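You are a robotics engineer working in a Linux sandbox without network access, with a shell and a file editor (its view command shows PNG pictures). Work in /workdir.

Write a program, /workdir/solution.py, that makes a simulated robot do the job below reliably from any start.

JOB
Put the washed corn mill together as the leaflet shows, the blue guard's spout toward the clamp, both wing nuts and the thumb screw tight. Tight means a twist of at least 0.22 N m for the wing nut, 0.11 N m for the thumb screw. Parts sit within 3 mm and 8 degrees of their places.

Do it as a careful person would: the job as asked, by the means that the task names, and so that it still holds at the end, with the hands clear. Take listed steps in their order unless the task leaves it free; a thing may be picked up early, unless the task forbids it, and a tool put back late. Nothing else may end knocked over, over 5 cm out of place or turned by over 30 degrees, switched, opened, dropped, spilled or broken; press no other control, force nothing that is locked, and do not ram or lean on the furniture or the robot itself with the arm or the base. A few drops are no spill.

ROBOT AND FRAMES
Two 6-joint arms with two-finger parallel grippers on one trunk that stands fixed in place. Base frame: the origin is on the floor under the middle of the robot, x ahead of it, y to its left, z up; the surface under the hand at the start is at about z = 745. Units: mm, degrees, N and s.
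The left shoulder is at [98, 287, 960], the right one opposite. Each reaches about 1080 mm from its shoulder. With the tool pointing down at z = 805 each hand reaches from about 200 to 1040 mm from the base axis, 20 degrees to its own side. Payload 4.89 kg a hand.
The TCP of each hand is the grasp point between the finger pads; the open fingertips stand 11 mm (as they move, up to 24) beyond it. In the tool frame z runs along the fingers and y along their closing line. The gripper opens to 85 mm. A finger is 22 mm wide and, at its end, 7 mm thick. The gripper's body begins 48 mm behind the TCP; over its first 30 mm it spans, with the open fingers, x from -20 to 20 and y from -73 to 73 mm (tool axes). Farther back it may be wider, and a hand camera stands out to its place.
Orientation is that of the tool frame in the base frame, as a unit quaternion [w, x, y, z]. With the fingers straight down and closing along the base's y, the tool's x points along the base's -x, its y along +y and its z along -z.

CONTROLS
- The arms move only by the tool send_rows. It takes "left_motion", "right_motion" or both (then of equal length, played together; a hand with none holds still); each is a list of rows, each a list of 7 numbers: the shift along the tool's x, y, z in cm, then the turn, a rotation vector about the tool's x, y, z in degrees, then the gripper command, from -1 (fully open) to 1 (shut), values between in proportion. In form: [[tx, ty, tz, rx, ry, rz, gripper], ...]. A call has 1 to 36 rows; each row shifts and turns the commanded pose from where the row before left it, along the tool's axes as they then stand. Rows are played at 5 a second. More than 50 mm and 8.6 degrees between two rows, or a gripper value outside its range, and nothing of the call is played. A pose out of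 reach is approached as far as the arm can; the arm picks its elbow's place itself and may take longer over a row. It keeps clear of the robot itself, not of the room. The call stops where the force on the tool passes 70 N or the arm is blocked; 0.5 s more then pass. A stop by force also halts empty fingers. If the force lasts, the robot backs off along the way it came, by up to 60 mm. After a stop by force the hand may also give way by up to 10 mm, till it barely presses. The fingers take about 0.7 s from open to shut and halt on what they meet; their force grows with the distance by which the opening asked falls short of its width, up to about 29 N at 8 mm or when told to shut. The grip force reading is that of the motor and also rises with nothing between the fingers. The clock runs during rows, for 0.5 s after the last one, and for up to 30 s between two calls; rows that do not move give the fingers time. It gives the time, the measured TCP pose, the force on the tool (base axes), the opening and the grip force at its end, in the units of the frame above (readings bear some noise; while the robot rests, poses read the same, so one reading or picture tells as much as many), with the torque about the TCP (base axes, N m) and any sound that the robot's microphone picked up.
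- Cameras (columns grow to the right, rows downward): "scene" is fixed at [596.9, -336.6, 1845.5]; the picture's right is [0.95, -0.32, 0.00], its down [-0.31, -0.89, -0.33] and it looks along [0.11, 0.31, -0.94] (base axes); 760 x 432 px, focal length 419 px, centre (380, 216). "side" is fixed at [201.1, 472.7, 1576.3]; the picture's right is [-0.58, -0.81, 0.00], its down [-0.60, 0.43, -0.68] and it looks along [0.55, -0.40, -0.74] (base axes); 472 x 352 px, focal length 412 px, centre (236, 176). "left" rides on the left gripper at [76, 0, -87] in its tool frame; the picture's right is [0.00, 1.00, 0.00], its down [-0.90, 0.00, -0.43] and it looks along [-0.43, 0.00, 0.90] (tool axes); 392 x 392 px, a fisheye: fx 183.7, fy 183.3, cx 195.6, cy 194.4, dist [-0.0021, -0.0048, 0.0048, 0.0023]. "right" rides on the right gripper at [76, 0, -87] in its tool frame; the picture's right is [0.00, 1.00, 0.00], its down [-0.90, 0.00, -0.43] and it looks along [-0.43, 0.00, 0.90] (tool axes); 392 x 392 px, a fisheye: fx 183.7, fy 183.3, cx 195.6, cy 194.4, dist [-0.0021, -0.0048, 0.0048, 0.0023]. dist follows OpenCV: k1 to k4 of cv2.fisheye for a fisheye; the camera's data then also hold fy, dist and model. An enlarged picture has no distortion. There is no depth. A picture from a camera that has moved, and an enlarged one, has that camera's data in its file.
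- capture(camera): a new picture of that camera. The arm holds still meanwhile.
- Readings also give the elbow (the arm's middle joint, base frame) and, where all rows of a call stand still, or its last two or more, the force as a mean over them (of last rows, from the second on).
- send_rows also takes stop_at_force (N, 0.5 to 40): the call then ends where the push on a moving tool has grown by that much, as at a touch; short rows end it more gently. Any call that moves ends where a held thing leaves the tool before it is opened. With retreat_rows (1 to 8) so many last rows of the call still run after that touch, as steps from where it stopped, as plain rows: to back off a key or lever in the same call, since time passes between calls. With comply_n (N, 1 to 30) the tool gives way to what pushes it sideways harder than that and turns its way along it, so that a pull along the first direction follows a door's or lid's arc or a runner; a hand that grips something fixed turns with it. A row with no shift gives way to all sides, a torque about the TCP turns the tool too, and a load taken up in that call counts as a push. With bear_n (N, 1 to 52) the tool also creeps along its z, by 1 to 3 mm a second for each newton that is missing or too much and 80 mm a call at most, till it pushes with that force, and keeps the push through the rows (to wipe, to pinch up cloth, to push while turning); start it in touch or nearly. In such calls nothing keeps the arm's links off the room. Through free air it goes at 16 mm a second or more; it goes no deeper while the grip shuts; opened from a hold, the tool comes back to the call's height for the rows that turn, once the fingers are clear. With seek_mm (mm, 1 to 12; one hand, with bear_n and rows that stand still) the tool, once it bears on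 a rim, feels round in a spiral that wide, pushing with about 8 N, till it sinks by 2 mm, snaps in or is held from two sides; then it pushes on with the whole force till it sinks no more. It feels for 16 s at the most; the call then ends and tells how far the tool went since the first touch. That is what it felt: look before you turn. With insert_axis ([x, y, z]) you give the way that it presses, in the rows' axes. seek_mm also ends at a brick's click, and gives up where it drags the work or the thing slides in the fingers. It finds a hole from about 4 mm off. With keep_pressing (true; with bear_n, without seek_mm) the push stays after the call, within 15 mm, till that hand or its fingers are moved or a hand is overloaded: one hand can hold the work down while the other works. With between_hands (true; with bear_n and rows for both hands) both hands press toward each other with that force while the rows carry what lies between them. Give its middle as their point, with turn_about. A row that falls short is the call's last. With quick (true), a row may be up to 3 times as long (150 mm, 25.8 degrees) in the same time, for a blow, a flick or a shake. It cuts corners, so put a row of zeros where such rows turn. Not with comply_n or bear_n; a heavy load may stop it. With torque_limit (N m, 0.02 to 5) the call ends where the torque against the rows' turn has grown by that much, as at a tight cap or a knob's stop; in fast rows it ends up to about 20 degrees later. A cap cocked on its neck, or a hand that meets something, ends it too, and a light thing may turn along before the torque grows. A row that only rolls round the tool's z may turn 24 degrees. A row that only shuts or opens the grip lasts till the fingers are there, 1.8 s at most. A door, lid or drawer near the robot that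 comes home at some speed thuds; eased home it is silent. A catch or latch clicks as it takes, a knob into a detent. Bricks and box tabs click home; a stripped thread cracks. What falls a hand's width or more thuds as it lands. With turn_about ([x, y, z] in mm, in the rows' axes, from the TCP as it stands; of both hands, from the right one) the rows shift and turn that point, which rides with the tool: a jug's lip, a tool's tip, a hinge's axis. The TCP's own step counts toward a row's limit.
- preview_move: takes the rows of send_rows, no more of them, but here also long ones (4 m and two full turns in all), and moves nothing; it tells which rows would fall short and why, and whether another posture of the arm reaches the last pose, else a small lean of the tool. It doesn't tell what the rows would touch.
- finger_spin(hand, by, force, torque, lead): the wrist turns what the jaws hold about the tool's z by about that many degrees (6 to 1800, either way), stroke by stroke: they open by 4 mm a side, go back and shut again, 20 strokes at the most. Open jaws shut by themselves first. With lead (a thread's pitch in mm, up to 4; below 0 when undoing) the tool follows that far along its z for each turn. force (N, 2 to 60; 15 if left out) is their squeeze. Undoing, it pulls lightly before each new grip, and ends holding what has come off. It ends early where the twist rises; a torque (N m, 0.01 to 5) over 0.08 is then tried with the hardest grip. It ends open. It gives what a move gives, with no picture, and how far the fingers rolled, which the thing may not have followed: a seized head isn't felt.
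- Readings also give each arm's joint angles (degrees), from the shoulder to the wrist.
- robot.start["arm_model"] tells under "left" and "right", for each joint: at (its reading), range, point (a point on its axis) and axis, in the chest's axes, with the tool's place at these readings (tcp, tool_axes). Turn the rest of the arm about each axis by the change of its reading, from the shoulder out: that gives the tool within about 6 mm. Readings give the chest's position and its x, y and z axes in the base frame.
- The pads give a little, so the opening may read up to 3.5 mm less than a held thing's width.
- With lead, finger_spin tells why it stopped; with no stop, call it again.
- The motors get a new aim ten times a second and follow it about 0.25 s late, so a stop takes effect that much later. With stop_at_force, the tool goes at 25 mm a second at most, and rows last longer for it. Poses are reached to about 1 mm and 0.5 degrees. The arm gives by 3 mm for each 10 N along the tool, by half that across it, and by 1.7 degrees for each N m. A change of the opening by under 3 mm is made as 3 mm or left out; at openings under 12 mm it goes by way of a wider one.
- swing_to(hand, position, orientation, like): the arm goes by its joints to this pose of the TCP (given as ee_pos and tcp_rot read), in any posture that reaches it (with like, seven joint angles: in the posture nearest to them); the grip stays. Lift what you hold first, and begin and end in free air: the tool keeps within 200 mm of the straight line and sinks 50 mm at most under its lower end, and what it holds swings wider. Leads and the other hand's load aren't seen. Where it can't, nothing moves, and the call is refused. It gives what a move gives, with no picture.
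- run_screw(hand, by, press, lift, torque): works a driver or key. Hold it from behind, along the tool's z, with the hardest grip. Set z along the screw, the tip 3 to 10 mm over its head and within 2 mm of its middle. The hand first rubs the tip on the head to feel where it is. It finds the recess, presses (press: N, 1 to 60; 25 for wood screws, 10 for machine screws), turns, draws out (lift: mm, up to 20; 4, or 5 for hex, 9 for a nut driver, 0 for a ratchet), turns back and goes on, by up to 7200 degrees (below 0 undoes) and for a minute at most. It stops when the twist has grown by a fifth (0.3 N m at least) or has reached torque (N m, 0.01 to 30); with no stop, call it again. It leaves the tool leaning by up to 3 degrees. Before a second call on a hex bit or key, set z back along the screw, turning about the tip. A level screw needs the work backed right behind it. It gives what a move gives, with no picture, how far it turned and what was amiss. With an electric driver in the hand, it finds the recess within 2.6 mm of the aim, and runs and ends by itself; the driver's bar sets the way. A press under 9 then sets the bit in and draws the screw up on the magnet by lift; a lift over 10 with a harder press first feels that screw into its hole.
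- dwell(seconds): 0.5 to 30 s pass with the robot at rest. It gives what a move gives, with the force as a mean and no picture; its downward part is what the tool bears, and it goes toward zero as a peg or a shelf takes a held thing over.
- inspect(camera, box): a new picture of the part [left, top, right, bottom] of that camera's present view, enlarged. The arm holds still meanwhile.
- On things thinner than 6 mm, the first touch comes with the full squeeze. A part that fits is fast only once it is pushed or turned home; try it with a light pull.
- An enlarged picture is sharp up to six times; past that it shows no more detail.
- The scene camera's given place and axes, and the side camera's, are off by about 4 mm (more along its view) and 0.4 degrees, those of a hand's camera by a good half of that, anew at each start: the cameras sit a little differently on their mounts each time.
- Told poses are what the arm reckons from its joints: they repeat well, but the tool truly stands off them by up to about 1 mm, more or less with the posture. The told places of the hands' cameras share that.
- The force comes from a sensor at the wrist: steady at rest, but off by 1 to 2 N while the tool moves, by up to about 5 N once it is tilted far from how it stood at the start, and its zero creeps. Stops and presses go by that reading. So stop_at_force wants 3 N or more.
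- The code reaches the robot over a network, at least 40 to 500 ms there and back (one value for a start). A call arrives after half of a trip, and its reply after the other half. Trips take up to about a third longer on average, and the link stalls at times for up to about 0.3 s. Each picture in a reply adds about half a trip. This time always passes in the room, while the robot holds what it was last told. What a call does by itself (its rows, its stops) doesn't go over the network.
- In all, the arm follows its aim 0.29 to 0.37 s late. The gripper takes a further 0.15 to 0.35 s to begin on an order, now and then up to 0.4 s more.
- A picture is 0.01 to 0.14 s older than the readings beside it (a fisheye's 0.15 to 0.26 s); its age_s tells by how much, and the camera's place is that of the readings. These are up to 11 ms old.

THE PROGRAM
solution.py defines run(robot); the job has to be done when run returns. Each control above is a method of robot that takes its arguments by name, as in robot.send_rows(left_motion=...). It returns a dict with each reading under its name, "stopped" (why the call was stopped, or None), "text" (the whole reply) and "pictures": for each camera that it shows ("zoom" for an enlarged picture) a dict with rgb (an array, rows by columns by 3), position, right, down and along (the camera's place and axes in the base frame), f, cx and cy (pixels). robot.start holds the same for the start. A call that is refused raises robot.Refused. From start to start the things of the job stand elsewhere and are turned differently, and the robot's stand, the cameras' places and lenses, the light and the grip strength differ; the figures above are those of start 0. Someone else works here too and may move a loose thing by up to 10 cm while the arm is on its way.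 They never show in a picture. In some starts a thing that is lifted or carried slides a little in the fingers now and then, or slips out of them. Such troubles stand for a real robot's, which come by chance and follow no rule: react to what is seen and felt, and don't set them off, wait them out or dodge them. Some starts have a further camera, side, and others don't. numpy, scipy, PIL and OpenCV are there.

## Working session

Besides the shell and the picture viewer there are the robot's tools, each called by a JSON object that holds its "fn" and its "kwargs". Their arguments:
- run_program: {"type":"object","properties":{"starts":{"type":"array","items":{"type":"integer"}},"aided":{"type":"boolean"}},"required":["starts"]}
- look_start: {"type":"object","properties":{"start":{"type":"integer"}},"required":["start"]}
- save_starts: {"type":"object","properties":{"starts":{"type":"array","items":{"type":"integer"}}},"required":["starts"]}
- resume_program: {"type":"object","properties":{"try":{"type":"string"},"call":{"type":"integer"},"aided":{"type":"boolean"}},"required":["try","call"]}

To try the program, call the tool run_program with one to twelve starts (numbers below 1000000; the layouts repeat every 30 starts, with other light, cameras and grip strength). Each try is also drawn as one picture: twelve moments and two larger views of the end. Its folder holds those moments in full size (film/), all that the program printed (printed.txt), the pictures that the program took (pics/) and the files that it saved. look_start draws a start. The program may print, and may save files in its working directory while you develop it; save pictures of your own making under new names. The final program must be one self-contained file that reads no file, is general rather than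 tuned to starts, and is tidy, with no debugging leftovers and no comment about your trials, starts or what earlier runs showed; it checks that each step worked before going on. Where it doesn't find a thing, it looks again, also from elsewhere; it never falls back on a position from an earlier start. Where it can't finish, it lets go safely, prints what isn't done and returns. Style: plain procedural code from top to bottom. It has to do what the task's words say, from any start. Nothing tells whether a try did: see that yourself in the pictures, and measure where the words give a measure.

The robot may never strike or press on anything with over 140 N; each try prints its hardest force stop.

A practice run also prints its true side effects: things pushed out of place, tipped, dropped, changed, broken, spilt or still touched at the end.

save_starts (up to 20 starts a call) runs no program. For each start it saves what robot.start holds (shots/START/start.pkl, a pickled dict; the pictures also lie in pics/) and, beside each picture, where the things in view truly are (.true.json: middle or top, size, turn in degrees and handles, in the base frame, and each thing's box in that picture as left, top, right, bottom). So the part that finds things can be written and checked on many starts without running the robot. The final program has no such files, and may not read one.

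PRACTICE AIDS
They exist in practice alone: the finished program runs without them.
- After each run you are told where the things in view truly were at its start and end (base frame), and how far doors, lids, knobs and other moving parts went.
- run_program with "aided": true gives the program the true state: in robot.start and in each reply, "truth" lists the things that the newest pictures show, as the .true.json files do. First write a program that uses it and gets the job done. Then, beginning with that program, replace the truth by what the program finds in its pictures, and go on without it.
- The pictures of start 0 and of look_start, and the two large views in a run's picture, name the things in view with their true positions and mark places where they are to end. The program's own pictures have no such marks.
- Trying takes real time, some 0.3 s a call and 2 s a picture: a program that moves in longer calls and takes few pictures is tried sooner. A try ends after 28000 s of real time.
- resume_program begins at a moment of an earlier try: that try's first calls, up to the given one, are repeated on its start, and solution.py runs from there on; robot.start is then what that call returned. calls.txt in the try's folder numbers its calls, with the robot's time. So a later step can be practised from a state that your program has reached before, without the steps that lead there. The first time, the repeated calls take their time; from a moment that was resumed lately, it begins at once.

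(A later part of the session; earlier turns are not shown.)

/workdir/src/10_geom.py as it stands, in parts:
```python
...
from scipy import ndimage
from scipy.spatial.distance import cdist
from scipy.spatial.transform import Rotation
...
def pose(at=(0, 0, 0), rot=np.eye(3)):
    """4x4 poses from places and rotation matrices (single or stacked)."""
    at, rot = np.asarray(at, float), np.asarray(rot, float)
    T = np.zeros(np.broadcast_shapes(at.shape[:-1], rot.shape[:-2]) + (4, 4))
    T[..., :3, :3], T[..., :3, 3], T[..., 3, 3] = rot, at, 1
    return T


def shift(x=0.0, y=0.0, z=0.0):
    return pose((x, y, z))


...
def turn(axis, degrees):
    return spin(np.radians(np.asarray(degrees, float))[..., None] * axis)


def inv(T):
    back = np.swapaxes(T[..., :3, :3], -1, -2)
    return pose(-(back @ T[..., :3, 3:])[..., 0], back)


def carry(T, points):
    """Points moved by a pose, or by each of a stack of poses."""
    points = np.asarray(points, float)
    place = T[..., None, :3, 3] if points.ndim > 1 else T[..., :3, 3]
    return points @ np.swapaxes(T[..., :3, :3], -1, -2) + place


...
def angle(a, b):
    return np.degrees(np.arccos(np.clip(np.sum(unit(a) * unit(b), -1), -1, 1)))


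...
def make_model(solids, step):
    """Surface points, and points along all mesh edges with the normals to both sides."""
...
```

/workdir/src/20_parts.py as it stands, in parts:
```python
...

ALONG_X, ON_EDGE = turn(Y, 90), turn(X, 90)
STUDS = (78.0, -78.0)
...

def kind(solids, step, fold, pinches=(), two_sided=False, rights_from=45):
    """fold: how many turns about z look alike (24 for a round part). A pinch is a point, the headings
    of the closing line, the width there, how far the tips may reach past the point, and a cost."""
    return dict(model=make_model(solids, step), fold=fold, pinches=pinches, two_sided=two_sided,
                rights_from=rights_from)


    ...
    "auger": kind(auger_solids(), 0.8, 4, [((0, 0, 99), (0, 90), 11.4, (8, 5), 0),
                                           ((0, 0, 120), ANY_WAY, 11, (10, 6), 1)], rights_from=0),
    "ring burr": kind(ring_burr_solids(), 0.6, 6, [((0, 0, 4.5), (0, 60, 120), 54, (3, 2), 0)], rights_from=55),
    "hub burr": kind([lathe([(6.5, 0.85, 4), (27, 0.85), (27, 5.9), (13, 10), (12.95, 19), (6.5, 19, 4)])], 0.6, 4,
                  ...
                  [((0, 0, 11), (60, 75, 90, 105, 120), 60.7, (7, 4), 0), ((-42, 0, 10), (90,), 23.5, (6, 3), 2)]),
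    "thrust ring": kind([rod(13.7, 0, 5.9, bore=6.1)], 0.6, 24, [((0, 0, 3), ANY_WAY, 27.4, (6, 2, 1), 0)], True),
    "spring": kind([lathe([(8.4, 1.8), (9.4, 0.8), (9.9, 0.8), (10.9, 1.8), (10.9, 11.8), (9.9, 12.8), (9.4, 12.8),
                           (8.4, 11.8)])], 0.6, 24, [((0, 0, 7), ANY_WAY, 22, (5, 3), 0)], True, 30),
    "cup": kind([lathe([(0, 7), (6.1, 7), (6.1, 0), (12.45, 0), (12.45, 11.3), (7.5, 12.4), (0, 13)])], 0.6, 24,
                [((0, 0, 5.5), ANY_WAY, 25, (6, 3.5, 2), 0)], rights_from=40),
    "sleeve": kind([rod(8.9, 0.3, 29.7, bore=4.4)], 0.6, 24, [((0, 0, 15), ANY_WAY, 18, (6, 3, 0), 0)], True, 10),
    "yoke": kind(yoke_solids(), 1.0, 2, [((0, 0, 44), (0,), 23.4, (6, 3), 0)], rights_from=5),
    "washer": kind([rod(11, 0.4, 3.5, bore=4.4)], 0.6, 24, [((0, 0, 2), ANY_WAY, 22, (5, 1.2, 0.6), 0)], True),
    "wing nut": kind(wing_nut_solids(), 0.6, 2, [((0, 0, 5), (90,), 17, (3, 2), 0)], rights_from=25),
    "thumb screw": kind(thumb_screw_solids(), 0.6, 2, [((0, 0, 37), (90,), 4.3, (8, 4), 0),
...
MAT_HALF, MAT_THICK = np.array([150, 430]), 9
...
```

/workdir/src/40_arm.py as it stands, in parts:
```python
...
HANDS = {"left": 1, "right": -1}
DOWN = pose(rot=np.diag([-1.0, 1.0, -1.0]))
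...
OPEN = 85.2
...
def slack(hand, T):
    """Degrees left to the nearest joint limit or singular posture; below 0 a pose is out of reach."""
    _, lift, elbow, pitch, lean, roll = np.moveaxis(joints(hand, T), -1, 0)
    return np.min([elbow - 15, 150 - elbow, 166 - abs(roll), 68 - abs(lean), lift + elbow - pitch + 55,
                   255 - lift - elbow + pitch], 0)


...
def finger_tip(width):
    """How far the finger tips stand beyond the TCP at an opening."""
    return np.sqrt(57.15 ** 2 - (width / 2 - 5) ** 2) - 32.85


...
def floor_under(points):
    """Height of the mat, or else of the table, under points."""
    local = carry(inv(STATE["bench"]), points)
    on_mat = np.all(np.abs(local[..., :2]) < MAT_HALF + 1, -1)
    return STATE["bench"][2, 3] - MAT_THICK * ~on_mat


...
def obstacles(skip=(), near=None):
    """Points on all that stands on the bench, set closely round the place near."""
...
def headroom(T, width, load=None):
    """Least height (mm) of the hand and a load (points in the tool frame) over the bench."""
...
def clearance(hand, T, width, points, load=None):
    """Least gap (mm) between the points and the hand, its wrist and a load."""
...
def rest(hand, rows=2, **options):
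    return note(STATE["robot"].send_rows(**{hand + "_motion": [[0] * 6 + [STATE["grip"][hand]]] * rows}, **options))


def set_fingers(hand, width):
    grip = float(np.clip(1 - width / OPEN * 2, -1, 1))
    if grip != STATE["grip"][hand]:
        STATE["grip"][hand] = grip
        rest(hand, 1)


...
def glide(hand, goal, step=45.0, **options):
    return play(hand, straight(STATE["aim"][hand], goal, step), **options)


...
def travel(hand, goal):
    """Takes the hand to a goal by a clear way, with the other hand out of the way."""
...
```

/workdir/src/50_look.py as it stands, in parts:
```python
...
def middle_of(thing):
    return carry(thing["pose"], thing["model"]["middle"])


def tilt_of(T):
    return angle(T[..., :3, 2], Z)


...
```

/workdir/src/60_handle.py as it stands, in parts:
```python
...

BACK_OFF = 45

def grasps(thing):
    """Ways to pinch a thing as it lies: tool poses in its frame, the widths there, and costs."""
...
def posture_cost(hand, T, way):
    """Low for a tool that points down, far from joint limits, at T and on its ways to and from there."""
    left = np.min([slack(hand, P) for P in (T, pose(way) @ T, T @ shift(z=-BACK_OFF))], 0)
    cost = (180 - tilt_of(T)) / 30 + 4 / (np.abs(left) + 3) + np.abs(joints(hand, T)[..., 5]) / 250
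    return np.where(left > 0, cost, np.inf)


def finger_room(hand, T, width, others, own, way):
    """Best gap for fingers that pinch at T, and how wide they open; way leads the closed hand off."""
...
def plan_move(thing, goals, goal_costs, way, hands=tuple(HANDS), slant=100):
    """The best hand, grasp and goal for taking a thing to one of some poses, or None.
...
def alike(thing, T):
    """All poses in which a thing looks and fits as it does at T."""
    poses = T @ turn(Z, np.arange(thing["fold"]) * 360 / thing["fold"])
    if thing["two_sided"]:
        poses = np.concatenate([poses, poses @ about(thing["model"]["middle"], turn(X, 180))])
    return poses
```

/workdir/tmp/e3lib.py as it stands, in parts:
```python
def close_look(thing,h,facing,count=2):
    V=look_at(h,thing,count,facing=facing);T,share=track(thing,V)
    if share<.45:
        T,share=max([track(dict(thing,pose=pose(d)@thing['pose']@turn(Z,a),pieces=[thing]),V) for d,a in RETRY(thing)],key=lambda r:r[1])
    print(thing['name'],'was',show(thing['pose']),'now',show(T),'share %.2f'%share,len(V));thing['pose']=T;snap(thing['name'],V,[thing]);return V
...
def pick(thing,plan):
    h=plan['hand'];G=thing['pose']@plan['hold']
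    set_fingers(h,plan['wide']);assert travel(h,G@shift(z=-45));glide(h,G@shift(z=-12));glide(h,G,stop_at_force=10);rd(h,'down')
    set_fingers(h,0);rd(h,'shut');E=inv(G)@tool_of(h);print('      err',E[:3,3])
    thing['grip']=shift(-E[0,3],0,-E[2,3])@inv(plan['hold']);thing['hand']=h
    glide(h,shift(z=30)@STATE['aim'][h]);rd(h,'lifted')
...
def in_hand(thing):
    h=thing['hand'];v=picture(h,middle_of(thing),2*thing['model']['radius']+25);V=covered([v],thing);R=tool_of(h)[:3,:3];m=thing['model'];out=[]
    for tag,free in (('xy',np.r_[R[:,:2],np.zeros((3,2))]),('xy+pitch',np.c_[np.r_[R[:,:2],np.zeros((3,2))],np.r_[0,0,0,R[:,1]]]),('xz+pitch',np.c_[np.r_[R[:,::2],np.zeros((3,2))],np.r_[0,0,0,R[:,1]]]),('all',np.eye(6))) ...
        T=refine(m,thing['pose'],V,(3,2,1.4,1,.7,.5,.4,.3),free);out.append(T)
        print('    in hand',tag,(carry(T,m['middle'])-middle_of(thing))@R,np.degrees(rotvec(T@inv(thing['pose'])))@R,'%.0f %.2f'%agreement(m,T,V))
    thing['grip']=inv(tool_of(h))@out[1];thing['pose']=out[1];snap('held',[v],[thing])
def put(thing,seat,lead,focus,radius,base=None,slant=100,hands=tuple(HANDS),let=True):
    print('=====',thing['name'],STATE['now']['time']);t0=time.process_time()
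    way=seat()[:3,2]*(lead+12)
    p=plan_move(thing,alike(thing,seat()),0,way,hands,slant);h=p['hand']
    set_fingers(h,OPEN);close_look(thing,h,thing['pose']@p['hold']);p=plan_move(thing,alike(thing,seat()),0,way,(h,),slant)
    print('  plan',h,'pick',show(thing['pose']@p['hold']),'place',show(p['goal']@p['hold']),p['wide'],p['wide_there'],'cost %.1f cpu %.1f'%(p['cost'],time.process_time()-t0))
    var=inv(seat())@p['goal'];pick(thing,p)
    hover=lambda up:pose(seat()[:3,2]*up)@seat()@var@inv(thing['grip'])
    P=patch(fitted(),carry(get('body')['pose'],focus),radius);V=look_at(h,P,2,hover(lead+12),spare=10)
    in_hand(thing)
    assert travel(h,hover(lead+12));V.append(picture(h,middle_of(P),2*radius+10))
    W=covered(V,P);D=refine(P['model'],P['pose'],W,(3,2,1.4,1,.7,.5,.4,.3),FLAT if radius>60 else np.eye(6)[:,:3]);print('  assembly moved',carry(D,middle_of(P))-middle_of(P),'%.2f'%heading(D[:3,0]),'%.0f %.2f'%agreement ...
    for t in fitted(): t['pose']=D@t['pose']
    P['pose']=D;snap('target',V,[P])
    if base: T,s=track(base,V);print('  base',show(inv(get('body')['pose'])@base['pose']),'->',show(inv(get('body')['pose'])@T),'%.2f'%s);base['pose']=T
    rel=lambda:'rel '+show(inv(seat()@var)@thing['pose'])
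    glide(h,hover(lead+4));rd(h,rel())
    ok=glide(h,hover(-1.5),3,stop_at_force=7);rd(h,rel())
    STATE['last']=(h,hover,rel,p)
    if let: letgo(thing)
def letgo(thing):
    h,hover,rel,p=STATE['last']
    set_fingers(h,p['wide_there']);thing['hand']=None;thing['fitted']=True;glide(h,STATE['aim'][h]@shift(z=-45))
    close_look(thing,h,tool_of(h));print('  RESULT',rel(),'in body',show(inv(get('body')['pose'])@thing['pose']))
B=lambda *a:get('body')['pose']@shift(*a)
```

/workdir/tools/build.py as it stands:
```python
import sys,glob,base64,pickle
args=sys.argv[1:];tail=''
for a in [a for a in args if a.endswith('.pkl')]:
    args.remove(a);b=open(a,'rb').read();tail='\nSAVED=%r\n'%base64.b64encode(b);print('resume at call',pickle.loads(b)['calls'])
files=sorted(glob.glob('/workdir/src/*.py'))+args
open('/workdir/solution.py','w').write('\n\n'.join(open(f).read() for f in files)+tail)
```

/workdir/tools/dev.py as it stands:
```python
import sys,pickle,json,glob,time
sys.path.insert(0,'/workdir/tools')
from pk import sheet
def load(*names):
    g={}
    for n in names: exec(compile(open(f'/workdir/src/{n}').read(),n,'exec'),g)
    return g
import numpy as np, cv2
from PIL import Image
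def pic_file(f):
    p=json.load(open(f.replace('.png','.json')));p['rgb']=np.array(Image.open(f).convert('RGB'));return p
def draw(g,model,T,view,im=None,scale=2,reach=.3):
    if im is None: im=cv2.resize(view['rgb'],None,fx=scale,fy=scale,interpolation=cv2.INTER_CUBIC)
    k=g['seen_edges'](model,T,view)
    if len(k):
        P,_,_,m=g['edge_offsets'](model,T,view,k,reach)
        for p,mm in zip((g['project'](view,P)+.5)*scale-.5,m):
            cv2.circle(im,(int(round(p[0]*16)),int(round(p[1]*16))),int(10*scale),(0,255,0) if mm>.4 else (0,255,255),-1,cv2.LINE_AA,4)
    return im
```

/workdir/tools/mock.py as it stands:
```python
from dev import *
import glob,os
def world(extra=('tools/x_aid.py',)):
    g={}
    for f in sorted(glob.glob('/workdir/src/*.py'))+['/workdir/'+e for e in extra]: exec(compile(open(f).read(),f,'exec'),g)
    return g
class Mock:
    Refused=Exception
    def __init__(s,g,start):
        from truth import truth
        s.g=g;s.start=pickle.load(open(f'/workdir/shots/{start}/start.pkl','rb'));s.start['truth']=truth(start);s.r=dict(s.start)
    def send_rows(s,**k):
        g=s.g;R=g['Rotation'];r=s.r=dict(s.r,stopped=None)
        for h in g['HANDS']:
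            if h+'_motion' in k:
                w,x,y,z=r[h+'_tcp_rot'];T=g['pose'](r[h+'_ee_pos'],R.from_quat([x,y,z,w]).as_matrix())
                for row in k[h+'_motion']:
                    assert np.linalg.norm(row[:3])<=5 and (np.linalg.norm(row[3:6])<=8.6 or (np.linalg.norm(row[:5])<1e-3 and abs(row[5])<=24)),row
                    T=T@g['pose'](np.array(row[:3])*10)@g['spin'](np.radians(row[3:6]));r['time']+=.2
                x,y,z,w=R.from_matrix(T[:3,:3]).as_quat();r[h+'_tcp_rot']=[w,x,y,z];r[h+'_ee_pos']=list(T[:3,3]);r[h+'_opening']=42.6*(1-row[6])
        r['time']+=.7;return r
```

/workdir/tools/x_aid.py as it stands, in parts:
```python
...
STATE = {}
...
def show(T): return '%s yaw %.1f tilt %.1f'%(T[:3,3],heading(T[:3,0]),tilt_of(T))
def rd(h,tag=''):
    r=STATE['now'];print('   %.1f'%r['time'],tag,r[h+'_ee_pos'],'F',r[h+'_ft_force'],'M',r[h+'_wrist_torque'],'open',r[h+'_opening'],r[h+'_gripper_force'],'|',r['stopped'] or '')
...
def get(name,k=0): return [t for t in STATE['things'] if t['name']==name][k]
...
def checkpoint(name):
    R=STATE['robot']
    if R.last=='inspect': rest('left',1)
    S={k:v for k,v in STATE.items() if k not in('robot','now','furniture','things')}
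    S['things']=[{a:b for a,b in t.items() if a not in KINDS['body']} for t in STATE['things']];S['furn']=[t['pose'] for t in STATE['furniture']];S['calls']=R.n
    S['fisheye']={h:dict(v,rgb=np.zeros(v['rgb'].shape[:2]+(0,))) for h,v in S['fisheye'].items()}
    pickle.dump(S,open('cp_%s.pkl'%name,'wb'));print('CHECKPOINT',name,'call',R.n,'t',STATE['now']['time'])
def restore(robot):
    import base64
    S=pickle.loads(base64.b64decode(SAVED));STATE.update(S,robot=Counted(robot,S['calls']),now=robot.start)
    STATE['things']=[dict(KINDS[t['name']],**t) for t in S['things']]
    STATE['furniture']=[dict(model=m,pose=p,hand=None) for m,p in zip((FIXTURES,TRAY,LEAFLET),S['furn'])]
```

View /workdir/runs/010_start16/snap003.png

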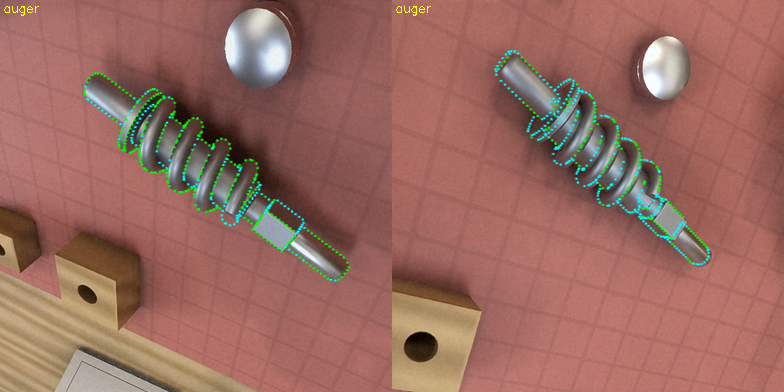

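View /workdir/runs/010_start16/film.png

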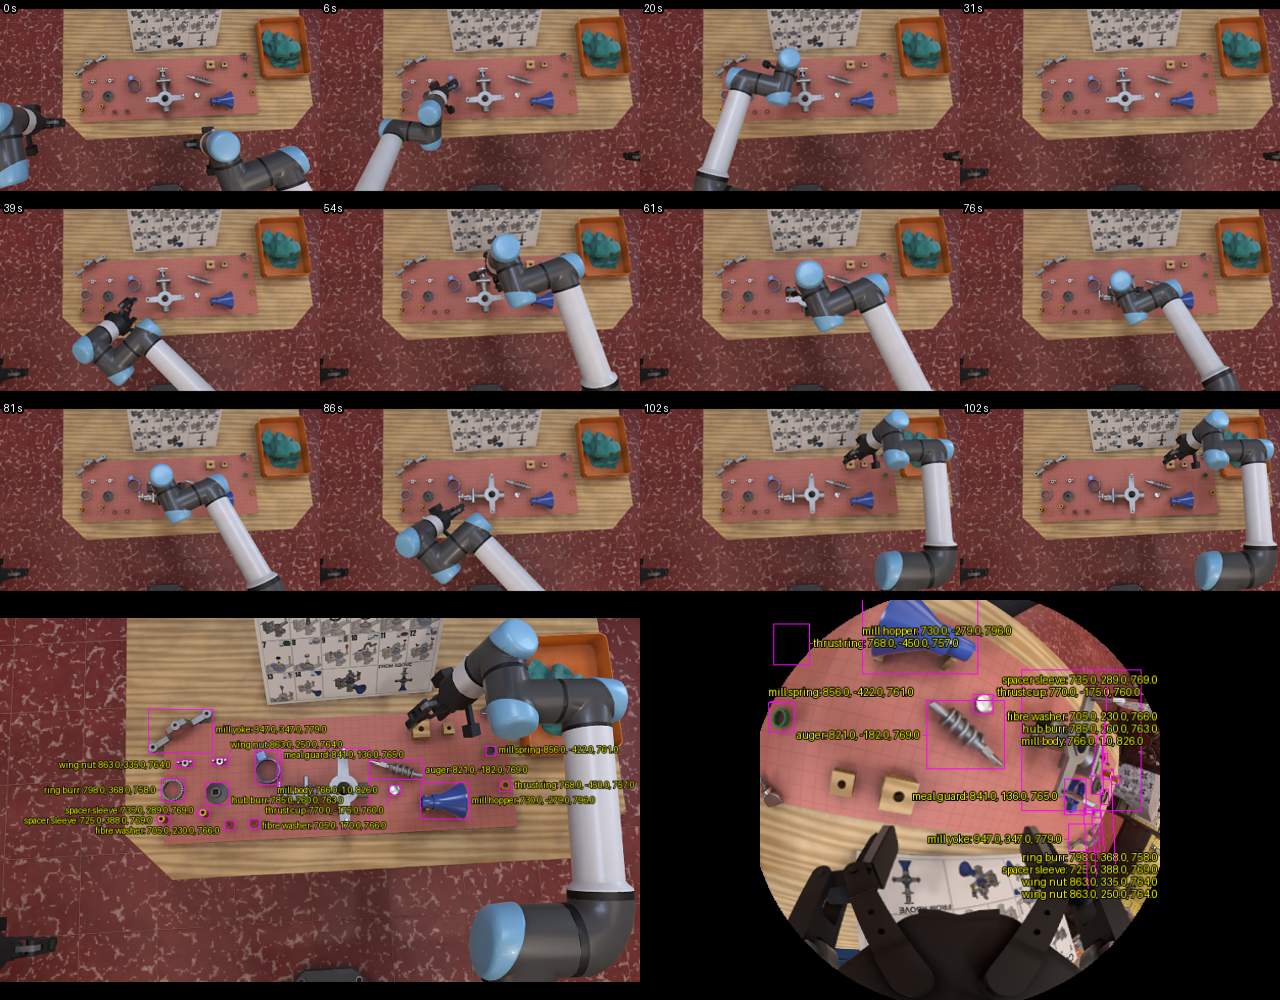

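```bash
cd /workdir && cat > tmp/d1.py <<'EOF'
from mock import *
import base64
g=world();globals().update(g)
g['SAVED']=base64.b64encode(open('runs/010_start16/cp_auger.pkl','rb').read())
r=Mock(g,16);restore(r)
a=get('auger');b=get('body')
print(show(a['pose']),a['pose'])
seat=b['pose']@shift(0,0,4);goals=alike(a,seat);way=100*Z
holds,widths,costs=grasps(a)
picks,places=a['pose']@holds,goals@holds[:,None]
for hand in HANDS:
    pc=posture_cost(hand,picks,30*Z);pl=posture_cost(hand,places,way)
    tot=(costs+pc)[:,None]+1.5*pl
    print(hand,len(holds),np.isfinite(pc).sum(),np.isfinite(pl).sum(),np.isfinite(tot).sum())
    for i,j in list(zip(*np.unravel_index(np.argsort(tot,None),tot.shape)))[:25]:
        if not np.isfinite(tot[i,j]):break
        def fr(T,part,w):
            spot=carry(T,(0,0,finger_tip(widths[i])-10));own=carry(part,a['model']['hull'])
            o=obstacles([a],spot)
            return np.round([headroom(T,widths[i]),clearance(hand,T,widths[i],o),clearance(hand,T,widths[i]+7,own),finger_room(hand,T,widths[i],o,own,w)[0]],1)
        print('  ',round(tot[i,j],1),'pick tilt',round(180-tilt_of(picks[i])),'place tilt',round(180-tilt_of(places[i,j])),holds[i][:3,3],fr(picks[i],a['pose'],30*Z),fr(places[i,j],goals[j],way))
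EOF
./py tmp/d1.py
```

```text
[ 797.92 -246.36  768.02] yaw -24.2 tilt 90.4 [[   0.07   -0.94    0.34  797.92]
 [  -0.03    0.33    0.94 -246.36]
 [  -1.     -0.08   -0.01  768.02]
 [   0.      0.      0.      1.  ]]
left 344 120 286 130
   4.5 pick tilt 60 place tilt 30 [ -8.15   0.   113.11] [ -1.1 -21.4   1.5  -1. ] [89.6  1.9  1.5  1.7]
   4.7 pick tilt 46 place tilt 45 [-11.52   0.   110.52] [ -1.1 -23.    2.1  -1. ] [88.6  2.6  2.1  1.1]
   4.8 pick tilt 60 place tilt 30 [ -9.65   0.   115.71] [  0.4 -19.1   2.6  -1. ] [92.2  3.1  2.6  3.1]
   4.8 pick tilt 60 place tilt 30 [ -8.15   0.   113.11] [ -1.1 -21.4   1.5  -1. ] [89.6  1.9  1.5  1.7]
   5.0 pick tilt 46 place tilt 45 [-13.64   0.   112.64] [  1.  -23.    3.2  -1. ] [90.7  2.6  3.2  2.6]
   5.1 pick tilt 60 place tilt 30 [ -8.15   0.   113.11] [-30.2 -21.4   1.5  -1. ] [89.6  1.9  1.5  1.7]
   5.1 pick tilt 60 place tilt 30 [ -9.65   0.   115.71] [  0.4 -19.1   2.6  -1. ] [92.2  3.2  2.6  3.2]
   5.1 pick tilt 46 place tilt 45 [-11.52   0.   110.52] [ -1.1 -23.    2.1  -1. ] [88.6  2.6  2.1  1.1]
   5.2 pick tilt 31 place tilt 60 [-14.11   0.   107.15] [ -0.1 -20.    2.   -1. ] [69.4 -6.9  2.  -1. ]
   5.3 pick tilt 46 place tilt 45 [-11.52   0.   110.52] [ -1.1 -23.    2.1  -1. ] [88.6  2.6  2.1  1.1]
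   5.4 pick tilt 60 place tilt 30 [ -9.65   0.   115.71] [-28.7 -19.1   2.6  -1. ] [92.2  3.2  2.6  3.2]
   5.4 pick tilt 46 place tilt 45 [-13.64   0.   112.64] [  1.  -23.    3.2  -1. ] [90.7  2.6  3.2  2.5]
   5.4 pick tilt 31 place tilt 60 [-16.71   0.   108.65] [  2.5 -20.    2.9  -1. ] [70.9 -6.8  2.9 -1. ]
   5.5 pick tilt 61 place tilt 30 [ -7.03   1.29 132.38] [ -4.  -12.2   2.4  -1. ] [108.9  15.3   2.4   5.9]
   5.5 pick tilt 47 place tilt 45 [ -9.94   1.83 130.11] [ -4.4 -16.5   2.4  -1. ] [108.2  14.3   2.4   5.9]
   5.6 pick tilt 46 place tilt 45 [-13.64   0.   112.64] [  1.  -23.    3.2  -1. ] [90.7  2.6  3.2  2.5]
   5.6 pick tilt 53 place tilt 45 [ -9.13   4.34 130.11] [ -5.9 -16.4   1.4  -1. ] [108.2  14.3   1.4   4.9]
   5.6 pick tilt 65 place tilt 30 [ -6.46   3.07 132.38] [ -5.6 -34.3   1.4  -1. ] [108.9  15.3   1.4   4.9]
   5.7 pick tilt 60 place tilt 30 [ -8.15   0.   113.11] [-30.2 -21.4   1.5  -1. ] [89.6  1.9  1.5  1.7]
   5.8 pick tilt 61 place tilt 30 [ -9.     1.65 135.85] [ -2.1 -12.2   3.   -1. ] [112.3  18.    3.    5.9]
   5.8 pick tilt 34 place tilt 60 [-12.18   2.24 127.15] [ -3.7 -16.6   2.4  -1. ] [89.4 -0.   2.4 -0. ]
   5.8 pick tilt 47 place tilt 45 [-12.73   2.34 132.94] [ -1.6 -19.3   2.4  -1. ] [111.   16.3   2.4   5.9]
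   5.9 pick tilt 31 place tilt 60 [-14.11   0.   107.15] [ -0.1 -20.    2.   -1. ] [60.4 -5.4  2.  -1. ]
   5.9 pick tilt 53 place tilt 45 [-11.69   5.55 132.94] [ -3.5 -19.6   1.7  -1. ] [111.   14.5   1.7   4.9]
   5.9 pick tilt 65 place tilt 30 [ -8.26   3.93 135.85] [ -3.9 -30.2   3.5  -1. ] [112.3  17.8   3.5   4.9]
right 344 208 324 83
   4.9 pick tilt 16 place tilt 75 [-15.74   0.   103.22] [1.8 3.9 3.  3.9] [35.8 -6.9  3.  -1. ]
   5.0 pick tilt 31 place tilt 60 [-14.11   0.   107.15] [ -0.1 -20.    2.   -1. ] [69.4 -6.9  2.  -1. ]
   5.2 pick tilt 16 place tilt 75 [-18.64   0.   103.99] [4.6 5.  3.2 4. ] [36.6 -4.9  3.2 -1. ]
   5.4 pick tilt 31 place tilt 60 [-16.71   0.   108.65] [  2.5 -20.    2.9  -1. ] [70.9 -6.8  2.9 -1. ]
   5.6 pick tilt 5 place tilt 90 [-16.3   0.   99. ] [ 4.3 11.   3.2  4.9] [ -2. -59. -59.  -1.]
   5.8 pick tilt 34 place tilt 60 [-12.18   2.24 127.15] [ -3.7 -16.6   2.4  -1. ] [89.4 -0.   2.4 -0. ]
   5.8 pick tilt 31 place tilt 60 [-14.11   0.   107.15] [ -0.1 -20.    2.   -1. ] [60.4  2.8  2.   1. ]
   5.9 pick tilt 15 place tilt 75 [-13.77  -1.1  123.7 ] [0.7 0.2 2.9 0.2] [ 56.3 -11.1   2.9  -1. ]
   5.9 pick tilt 5 place tilt 90 [-19.3   0.   99. ] [ 7.3 12.8  3.2  4.9] [  7. -59. -59.  -1.]
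   6.0 pick tilt 60 place tilt 45 [ -7.7    6.55 130.11] [ -6.5 -22.6   1.   -1. ] [108.2  14.4   1.    4.5]
   6.1 pick tilt 21 place tilt 75 [-13.58   2.5  123.7 ] [ -2.1 -11.    2.4  -1. ] [ 56.3 -16.    2.4  -1. ]
   6.1 pick tilt 34 place tilt 60 [-15.59   2.87 129.15] [ -0.4 -16.3   2.7  -1. ] [91.4 -0.   2.7 -0. ]
   6.2 pick tilt 42 place tilt 60 [-11.18   5.31 127.15] [ -5.3 -17.    1.4  -1. ] [89.4 -3.2  1.4 -1. ]
   6.2 pick tilt 31 place tilt 60 [-14.11   0.   107.15] [ -0.1 -20.    2.   -1. ] [88.5  2.8  2.   1. ]
   6.2 pick tilt 31 place tilt 60 [-16.71   0.   108.65] [  2.5 -20.    2.9  -1. ] [61.9  3.   2.9  2. ]
   6.2 pick tilt 15 place tilt 75 [-17.62  -1.41 124.74] [4.5 0.2 2.9 0.2] [ 57.4 -11.1   2.9  -1. ]
   6.2 pick tilt 42 place tilt 60 [-11.18   5.31 127.15] [ -5.3 -17.    1.4  -1. ] [80.4 15.   1.4  4.9]
   6.3 pick tilt 60 place tilt 45 [ -7.7    6.55 130.11] [ -6.5 -22.6   1.   -1. ] [108.2   7.9   1.    4.5]
   6.3 pick tilt 60 place tilt 45 [ -9.85   8.39 132.94] [ -4.5 -22.6   2.6  -1. ] [111.   16.1   2.6   4.5]
   6.4 pick tilt 21 place tilt 75 [-17.38   3.2  124.74] [  1.6 -11.    2.4  -1. ] [ 57.4 -16.    2.4  -1. ]
   6.4 pick tilt 34 place tilt 60 [-12.18   2.24 127.15] [ -3.7 -16.6   2.4  -1. ] [80.4 15.   2.4  5.9]
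   6.4 pick tilt 53 place tilt 60 [ -9.43   8.03 127.15] [ -5.6 -22.7   1.   -1. ] [80.4 15.   1.   4.5]
   6.5 pick tilt 42 place tilt 60 [-14.31   6.8  129.15] [ -2.3 -18.8   1.8  -1. ] [91.4 -3.2  1.8 -1. ]
   6.5 pick tilt 42 place tilt 60 [-14.31   6.8  129.15] [ -2.3 -18.8   1.8  -1. ] [82.4 16.5  1.8  4.9]
   6.5 pick tilt 0 place tilt 90 [-14.25  -1.14 120.  ] [ 3.2 10.7  2.9  6.4] [ 19. -38. -38.  -1.]
```

```bash
cd /workdir && cat > src/65_move.py <<'EOF'
# ---------------------------------------------------------------- picking up and setting down


def free_rests(thing):
    """Poses in which a thing could be set down on the mat, well clear of the rest."""
    points, model = obstacles([thing]), thing["model"]
    grid = np.mgrid[-120:121:20, -400:401:20].reshape(2, -1).T
    spots = carry(STATE["bench"], np.c_[grid, np.zeros(len(grid))])
    merit = (np.minimum(KDTree(points[:, :2]).query(spots[:, :2])[0], 110)
             + np.minimum((MAT_HALF - np.abs(grid)).min(1), 60)
             + 0.5 * np.minimum(np.max([slack(hand, pose(spots + 30 * Z) @ DOWN) for hand in HANDS], 0), 40)
             - 0.06 * np.linalg.norm(spots - middle_of(thing), axis=1))
    rests = []
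    for _ in range(3):
        spot = spots[np.argmax(merit)]
        merit[np.linalg.norm(spots - spot, axis=1) < 110] = -np.inf
        for attitude in thing["rests"]:
            T = attitude @ pose(-model["middle"])
            T = shift(z=-carry(T, model["hull"])[:, 2].min()) @ T
            rests += list(pose(spot) @ turn(Z, np.arange(0, 360, 30)) @ T)
    tree = KDTree(points)
    return np.array([T for T in rests if tree.query(carry(T, model["rough"]))[0].min() > 15
                     and floor_under(carry(T, model["rough"])).min() >= STATE["bench"][2, 3]]).reshape(-1, 4, 4)


def plan_relay(thing, onward):
    """A move that sets the thing down so that onward(thing) finds a better way from there."""
    rests, lying, best = free_rests(thing), thing["pose"], None
    costs = np.zeros(len(rests))
    for _ in range(10):
        plan = plan_move(thing, rests, costs, 25 * Z) if len(rests) else None
        if plan is None:
            break
        thing["pose"] = plan["goal"]
        after, thing["pose"] = onward(thing), lying
        plan["cost"] += 25 if after is None else after["cost"]
        if best is None or plan["cost"] < best["cost"]:
            best = plan
        if after is not None and after["cost"] < EASY:
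            break
        same = (np.linalg.norm(carry(rests, thing["model"]["middle"]) - carry(plan["goal"], thing["model"]["middle"]), axis=1) < 30)
        costs[same & (angle(rests[:, :3, 2], plan["goal"][:3, 2]) < 40)] += 3
    return best
EOF
./py - <<'EOF'
import re
s=open('/workdir/src/10_geom.py').read()
s=s.replace("from scipy.spatial.distance import cdist","from scipy.spatial import KDTree\nfrom scipy.spatial.distance import cdist")
open('/workdir/src/10_geom.py','w').write(s)
s=open('/workdir/src/20_parts.py').read()
s=s.replace('''def kind(solids, step, fold, pinches=(), two_sided=False, rights_from=45):''','''def kind(solids, step, fold, pinches, rests=(UPRIGHT,), two_sided=False):''')
s=s.replace('''    return dict(model=make_model(solids, step), fold=fold, pinches=pinches, two_sided=two_sided,
                rights_from=rights_from)''','''    return dict(model=make_model(solids, step), fold=fold, pinches=pinches, rests=rests, two_sided=two_sided)''')
s=s.replace("ALONG_X, ON_EDGE = turn(Y, 90), turn(X, 90)","UPRIGHT, ALONG_X, ON_EDGE = np.eye(4), turn(Y, 90), turn(X, 90)")
s=s.replace("(10, 6), 1)], rights_from=0)","(10, 6), 1)],\n                  ALONG_X @ turn(Z, np.arange(4) * 90))")
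s=s.replace(", rights_from=55)",")").replace("0)], True),","0)], two_sided=True),").replace(", True, 30)",", two_sided=True)").replace(", True, 10)",", two_sided=True)")
s=s.replace(", rights_from=40)",", (UPRIGHT, ALONG_X))").replace(", rights_from=5)",")").replace(", rights_from=25)",")").replace(", rights_from=0)",", ())")
open('/workdir/src/20_parts.py','w').write(s)
s=open('/workdir/src/60_handle.py').read()
s=s.replace("BACK_OFF = 45","BACK_OFF, EASY = 45, 9")
open('/workdir/src/60_handle.py','w').write(s)
EOF
cat > tmp/d1.py <<'EOF'
from mock import *
import base64
g=world();globals().update(g)
g['SAVED']=base64.b64encode(open('runs/010_start16/cp_auger.pkl','rb').read())
r=Mock(g,16);restore(r)
a=get('auger');b=get('body')
seat=b['pose']@shift(0,0,4);goals=alike(a,seat);way=100*Z
t0=time.time();print(len(free_rests(a)),time.time()-t0)
def onward(t):
    p=plan_move(t,goals,0,way);print('   onward',show(t['pose']),t['pose'][:3,2],p and (p['hand'],p['cost']),time.time()-t0);return p
p=plan_relay(a,onward);print(p,time.time()-t0)
EOF
./py tmp/d1.py
```

```text
121 0.1571955680847168
   onward [ 781.52 -318.04  768.75] yaw 60.0 tilt 90.0 [0.5  0.87 0.  ] ('right', np.float64(7.542683471562788)) 1.054792881011963
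{'hand': 'right', 'hold': array([[ -0. ,   0. ,   1. , -16.3],
       [  0. ,   1. ,   0. ,   0. ],
       [ -1. ,   0. ,  -0. ,  99. ],
       [  0. ,   0. ,   0. ,   1. ]]), 'width': np.float64(11.4), 'wide': np.float64(25.4), 'goal': array([[   0.  ,   -0.87,    0.5 ,  781.52],
       [   0.  ,    0.5 ,    0.87, -318.04],
       [  -1.  ,    0.  ,    0.  ,  768.75],
       [   0.  ,    0.  ,    0.  ,    1.  ]]), 'wide_there': np.float64(25.4), 'cost': np.float64(9.19815235492792)} 1.0549068450927734
```

```bash
cd /workdir && ./py - <<'EOF'
s=open('/workdir/tmp/e3lib.py').read()
s=s.replace("""    p=plan_move(thing,alike(thing,seat()),0,way,hands,slant);h=p['hand']
""","""    onward=lambda t:plan_move(t,alike(t,seat()),0,way,hands,slant)
    p=onward(thing)
    if p is None:
        p=plan_relay(thing,onward);h=p['hand'];set_fingers(h,OPEN);close_look(thing,h,thing['pose']@p['hold']);p=plan_relay(thing,onward);h=p['hand']
        pick(thing,p);in_hand(thing);G=p['goal']@inv(thing['grip']);assert travel(h,shift(z=25)@G);glide(h,shift(z=4)@G);glide(h,shift(z=-.5)@G,2);rd(h,'set down')
        set_fingers(h,p['wide_there']);thing['hand']=None;glide(h,STATE['aim'][h]@shift(z=-45));p=onward(thing)
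    h=p['hand']
""")
open('/workdir/tmp/e3lib.py','w').write(s)
EOF
cat > tmp/e4.py <<'EOF'
def run(robot):
    restore(robot)
    a=get('auger');a['pose']=a['pose']
    put(a,lambda:B(0,0,4),88,(0,0,87),40,let=False)
    checkpoint('auger_in')
    h,hover,rel,p=STATE['last']
    letgo(a)
    checkpoint('auger_out')
EOF
./py tools/build.py tools/x_aid.py tmp/e3lib.py tmp/e4.py runs/010_start16/cp_auger.pkl
```

```text
resume at call 58
```

{"fn": "resume_program", "kwargs": {"try": "010_start16", "call": 58, "aided": true}}

```text
start 16: the program crashed; ended at 163 s after 36 calls; force stops 0; side effects: mill auger is still touched; picture: runs/011_start16/film.png
truly, at the start (base frame, mm): mill body middle [795.0, -13.0, 826.0], turned -178.0 degrees; auger middle [844.0, -190.0, 769.0], turned 160.0 degrees; ring burr middle [798.0, 368.0, 758.0], turned 54.0 degrees; hub burr middle [785.0, 260.0, 763.0], turned -90.0 degrees; meal guard middle [841.0, 136.0, 765.0], turned -159.0 degrees; thrust ring middle [768.0, -450.0, 757.0], turned -149.0 degrees; mill spring middle [856.0, -422.0, 761.0], turned -164.0 degrees; thrust cup middle [770.0, -175.0, 760.0], turned -34.0 degrees; mill yoke middle [947.0, 347.0, 779.0], turned -149.0 degrees; spacer sleeve middle [735.0, 289.0, 769.0], turned -1.0 degrees; fibre washer middle [705.0, 230.0, 766.0], turned -90.0 degrees; spacer sleeve middle [725.0, 388.0, 769.0], turned -163.0 degrees; fibre washer middle [705.0, 170.0, 766.0], turned -90.0 degrees; mill hopper middle [730.0, -279.0, 796.0], turned 90.0 degrees; wing nut middle [863.0, 335.0, 764.0], turned -90.0 degrees; wing nut middle [863.0, 250.0, 764.0], turned -90.0 degrees
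truly, at the end (base frame, mm): mill body middle [766.0, 1.0, 826.0], turned -91.0 degrees; auger middle [774.0, -36.0, 905.0], turned -22.0 degrees; ring burr middle [798.0, 368.0, 758.0], turned 54.0 degrees; hub burr middle [785.0, 260.0, 763.0], turned -90.0 degrees; meal guard middle [841.0, 136.0, 765.0], turned -159.0 degrees; thrust ring middle [768.0, -450.0, 757.0], turned -149.0 degrees; mill spring middle [856.0, -422.0, 761.0], turned -164.0 degrees; thrust cup middle [770.0, -175.0, 760.0], turned -34.0 degrees; mill yoke middle [947.0, 347.0, 779.0], turned -149.0 degrees; spacer sleeve middle [735.0, 289.0, 769.0], turned -1.0 degrees; fibre washer middle [705.0, 230.0, 766.0], turned -90.0 degrees; spacer sleeve middle [725.0, 388.0, 769.0], turned -163.0 degrees; fibre washer middle [705.0, 170.0, 766.0], turned -90.0 degrees; mill hopper middle [730.0, -279.0, 796.0], turned 90.0 degrees; wing nut middle [863.0, 335.0, 764.0], turned -90.0 degrees; wing nut middle [863.0, 250.0, 764.0], turned -90.0 degrees
hut [828.8, -152.5, 784.8] F [-0.4, 0.1, 0.3] M [0.02, -0.02, -0.01] open 12.1 23.5 | 
      err [ 0.24  0.86 -0.14]
   119.3 lifted [829.0, -152.5, 814.7] F [0.2, 0.0, -2.6] M [0.09, -0.02, -0.02] open 12.1 23.9 | 
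    in hand xy [ 0.5  -0.77  0.  ] [0. 0. 0.] 444 0.61
    in hand xy+pitch [ 0.52 -0.77  0.  ] [ 0.    0.17 -0.  ] 446 0.61
    in hand xz+pitch [ 0.09 -0.    1.35] [-0.   -1.37  0.  ] 345 0.44
    in hand all [ 0.53 -0.93 -0.32] [-2.43  0.07  0.44] 468 0.64
   123.3 set down [830.3, -231.5, 785.0] F [0.2, 0.1, -2.0] M [0.06, -0.03, 0.0] open 12.1 24.2 | 
auger was [ 781.77 -317.96  768.43] yaw -16.6 tilt 90.0 now [ 767.13 -308.56  767.96] yaw -29.5 tilt 89.7 share 0.50 2
  plan right pick [ 824.79 -197.94  785.63] yaw -123.6 tilt 159.1 place [754.23 -61.86 881.76] yaw -126.9 tilt 105.0 25.0 25.0 cost 7.3 cpu 11.6
   148.4 down [823.6, -198.5, 784.7] F [-0.3, 0.5, 0.6] M [-0.04, -0.03, -0.01] open 24.5 0.2 | 
   149.8 shut [823.8, -198.2, 786.1] F [-1.1, 0.7, -0.1] M [0.02, -0.03, -0.05] open 10.8 24.4 | 
      err [ 0.85  0.59 -0.45]
   150.7 lifted [824.5, -198.7, 815.1] F [-0.6, 0.2, -1.8] M [0.04, -0.14, 0.04] open 10.8 23.6 | 
    in hand xy [ 1.72 -0.45 -0.  ] [0. 0. 0.] 146 0.18
    in hand xy+pitch [2.19 0.38 0.  ] [ 0.   -3.14 -0.  ] 150 0.18
    in hand xz+pitch [-0.46  0.    5.32] [-0.   2.7  0. ] 142 0.17
    in hand all [-0.28  0.01  5.45] [25.47 -2.19 11.39] 194 0.25
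  assembly moved [-0.45 -1.05 -0.12] 0.00 466 0.37
   160.8 rel [-0.    0.08 92.1 ] yaw 0.3 tilt 0.2 [755.6, -60.6, 976.0] F [3.1, 0.9, -2.0] M [-0.19, 0.17, 0.27] open 10.5 23.4 | 
   162.8 rel [-0.13  0.11 81.01] yaw 0.2 tilt 0.6 [754.7, -61.1, 964.8] F [3.2, 0.6, 0.3] M [-0.18, 0.15, 0.28] open 10.5 23.8 | stopped in row 7 (right hand): the force on the tool changed by as much as was asked; the commanded pose now lies on the row's line, as far along as the tool got
Traceback (most recent call last):
  File "solution.py", line 1053, in run
    checkpoint('auger_in')
    ~~~~~~~~~~^^^^^^^^^^^^
  File "solution.py", line 988, in checkpoint
    pickle.dump(S,open('cp_%s.pkl'%name,'wb'));print('CHECKPOINT',name,'call',R.n,'t',STATE['now']['time'])
    ~~~~~~~~~~~^^^^^^^^^^^^^^^^^^^^^^^^^^^^^^^
AttributeError: Can't get local object 'put.<locals>.<lambda>'
```

```bash
cd /workdir && cat runs/011_start16/printed.txt | head -20; ls runs/011_start16; cat tools/mont.py; ./py tools/mont.py tmp/a.png 2 1 runs/011_start16/snap*.png
```

```text
===== auger 102.0
auger was [ 797.92 -246.36  768.02] yaw -24.2 tilt 90.4 now [ 798.56 -246.53  768.39] yaw -18.4 tilt 89.9 share 0.50 2
   117.1 down [828.8, -152.5, 784.7] F [0.0, 0.0, 0.5] M [-0.01, 0.01, 0.0] open 25.1 0.1 | 
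   118.4 shut [828.8, -152.5, 784.8] F [-0.4, 0.1, 0.3] M [0.02, -0.02, -0.01] open 12.1 23.5 | 
      err [ 0.24  0.86 -0.14]
   119.3 lifted [829.0, -152.5, 814.7] F [0.2, 0.0, -2.6] M [0.09, -0.02, -0.02] open 12.1 23.9 | 
    in hand xy [ 0.5  -0.77  0.  ] [0. 0. 0.] 444 0.61
    in hand xy+pitch [ 0.52 -0.77  0.  ] [ 0.    0.17 -0.  ] 446 0.61
    in hand xz+pitch [ 0.09 -0.    1.35] [-0.   -1.37  0.  ] 345 0.44
    in hand all [ 0.53 -0.93 -0.32] [-2.43  0.07  0.44] 468 0.64
   123.3 set down [830.3, -231.5, 785.0] F [0.2, 0.1, -2.0] M [0.06, -0.03, 0.0] open 12.1 24.2 | 
auger was [ 781.77 -317.96  768.43] yaw -16.6 tilt 90.0 now [ 767.13 -308.56  767.96] yaw -29.5 tilt 89.7 share 0.50 2
  plan right pick [ 824.79 -197.94  785.63] yaw -123.6 tilt 159.1 place [754.23 -61.86 881.76] yaw -126.9 tilt 105.0 25.0 25.0 cost 7.3 cpu 11.6
   148.4 down [823.6, -198.5, 784.7] F [-0.3, 0.5, 0.6] M [-0.04, -0.03, -0.01] open 24.5 0.2 | 
   149.8 shut [823.8, -198.2, 786.1] F [-1.1, 0.7, -0.1] M [0.02, -0.03, -0.05] open 10.8 24.4 | 
      err [ 0.85  0.59 -0.45]
   150.7 lifted [824.5, -198.7, 815.1] F [-0.6, 0.2, -1.8] M [0.04, -0.14, 0.04] open 10.8 23.6 | 
    in hand xy [ 1.72 -0.45 -0.  ] [0. 0. 0.] 146 0.18
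    in hand xy+pitch [2.19 0.38 0.  ] [ 0.   -3.14 -0.  ] 150 0.18
    in hand xz+pitch [-0.46  0.    5.32] [-0.   2.7  0. ] 142 0.17
calls.txt
cp_auger_in.pkl
film
film.png
pics
printed.txt
snap004.png
snap005.png
snap006.png
snap007.png
snap008.png
solution.py
import sys
from PIL import Image, ImageDraw
def mont(files, out, cols=2, scale=1.0, label=True):
    ims=[Image.open(f).convert('RGB') for f in files]
    ims=[im.resize((int(im.width*scale),int(im.height*scale)),Image.LANCZOS) for im in ims]
    w=max(i.width for i in ims); h=max(i.height for i in ims)
    rows=(len(ims)+cols-1)//cols
    M=Image.new('RGB',(w*cols,h*rows))
    for k,im in enumerate(ims):
        if label:
            d=ImageDraw.Draw(im); t='/'.join(files[k].split('/')[-3:]).replace('pics/','').replace('.png',''); d.rectangle([0,0,6*len(t)+4,12],fill=(0,0,0)); d.text((2,0),t,fill=(255,255,0))
        M.paste(im,((k%cols)*w,(k//cols)*h))
    M.save(out)
if __name__=='__main__':
    mont(sys.argv[4:],sys.argv[1],int(sys.argv[2]),float(sys.argv[3]))
```

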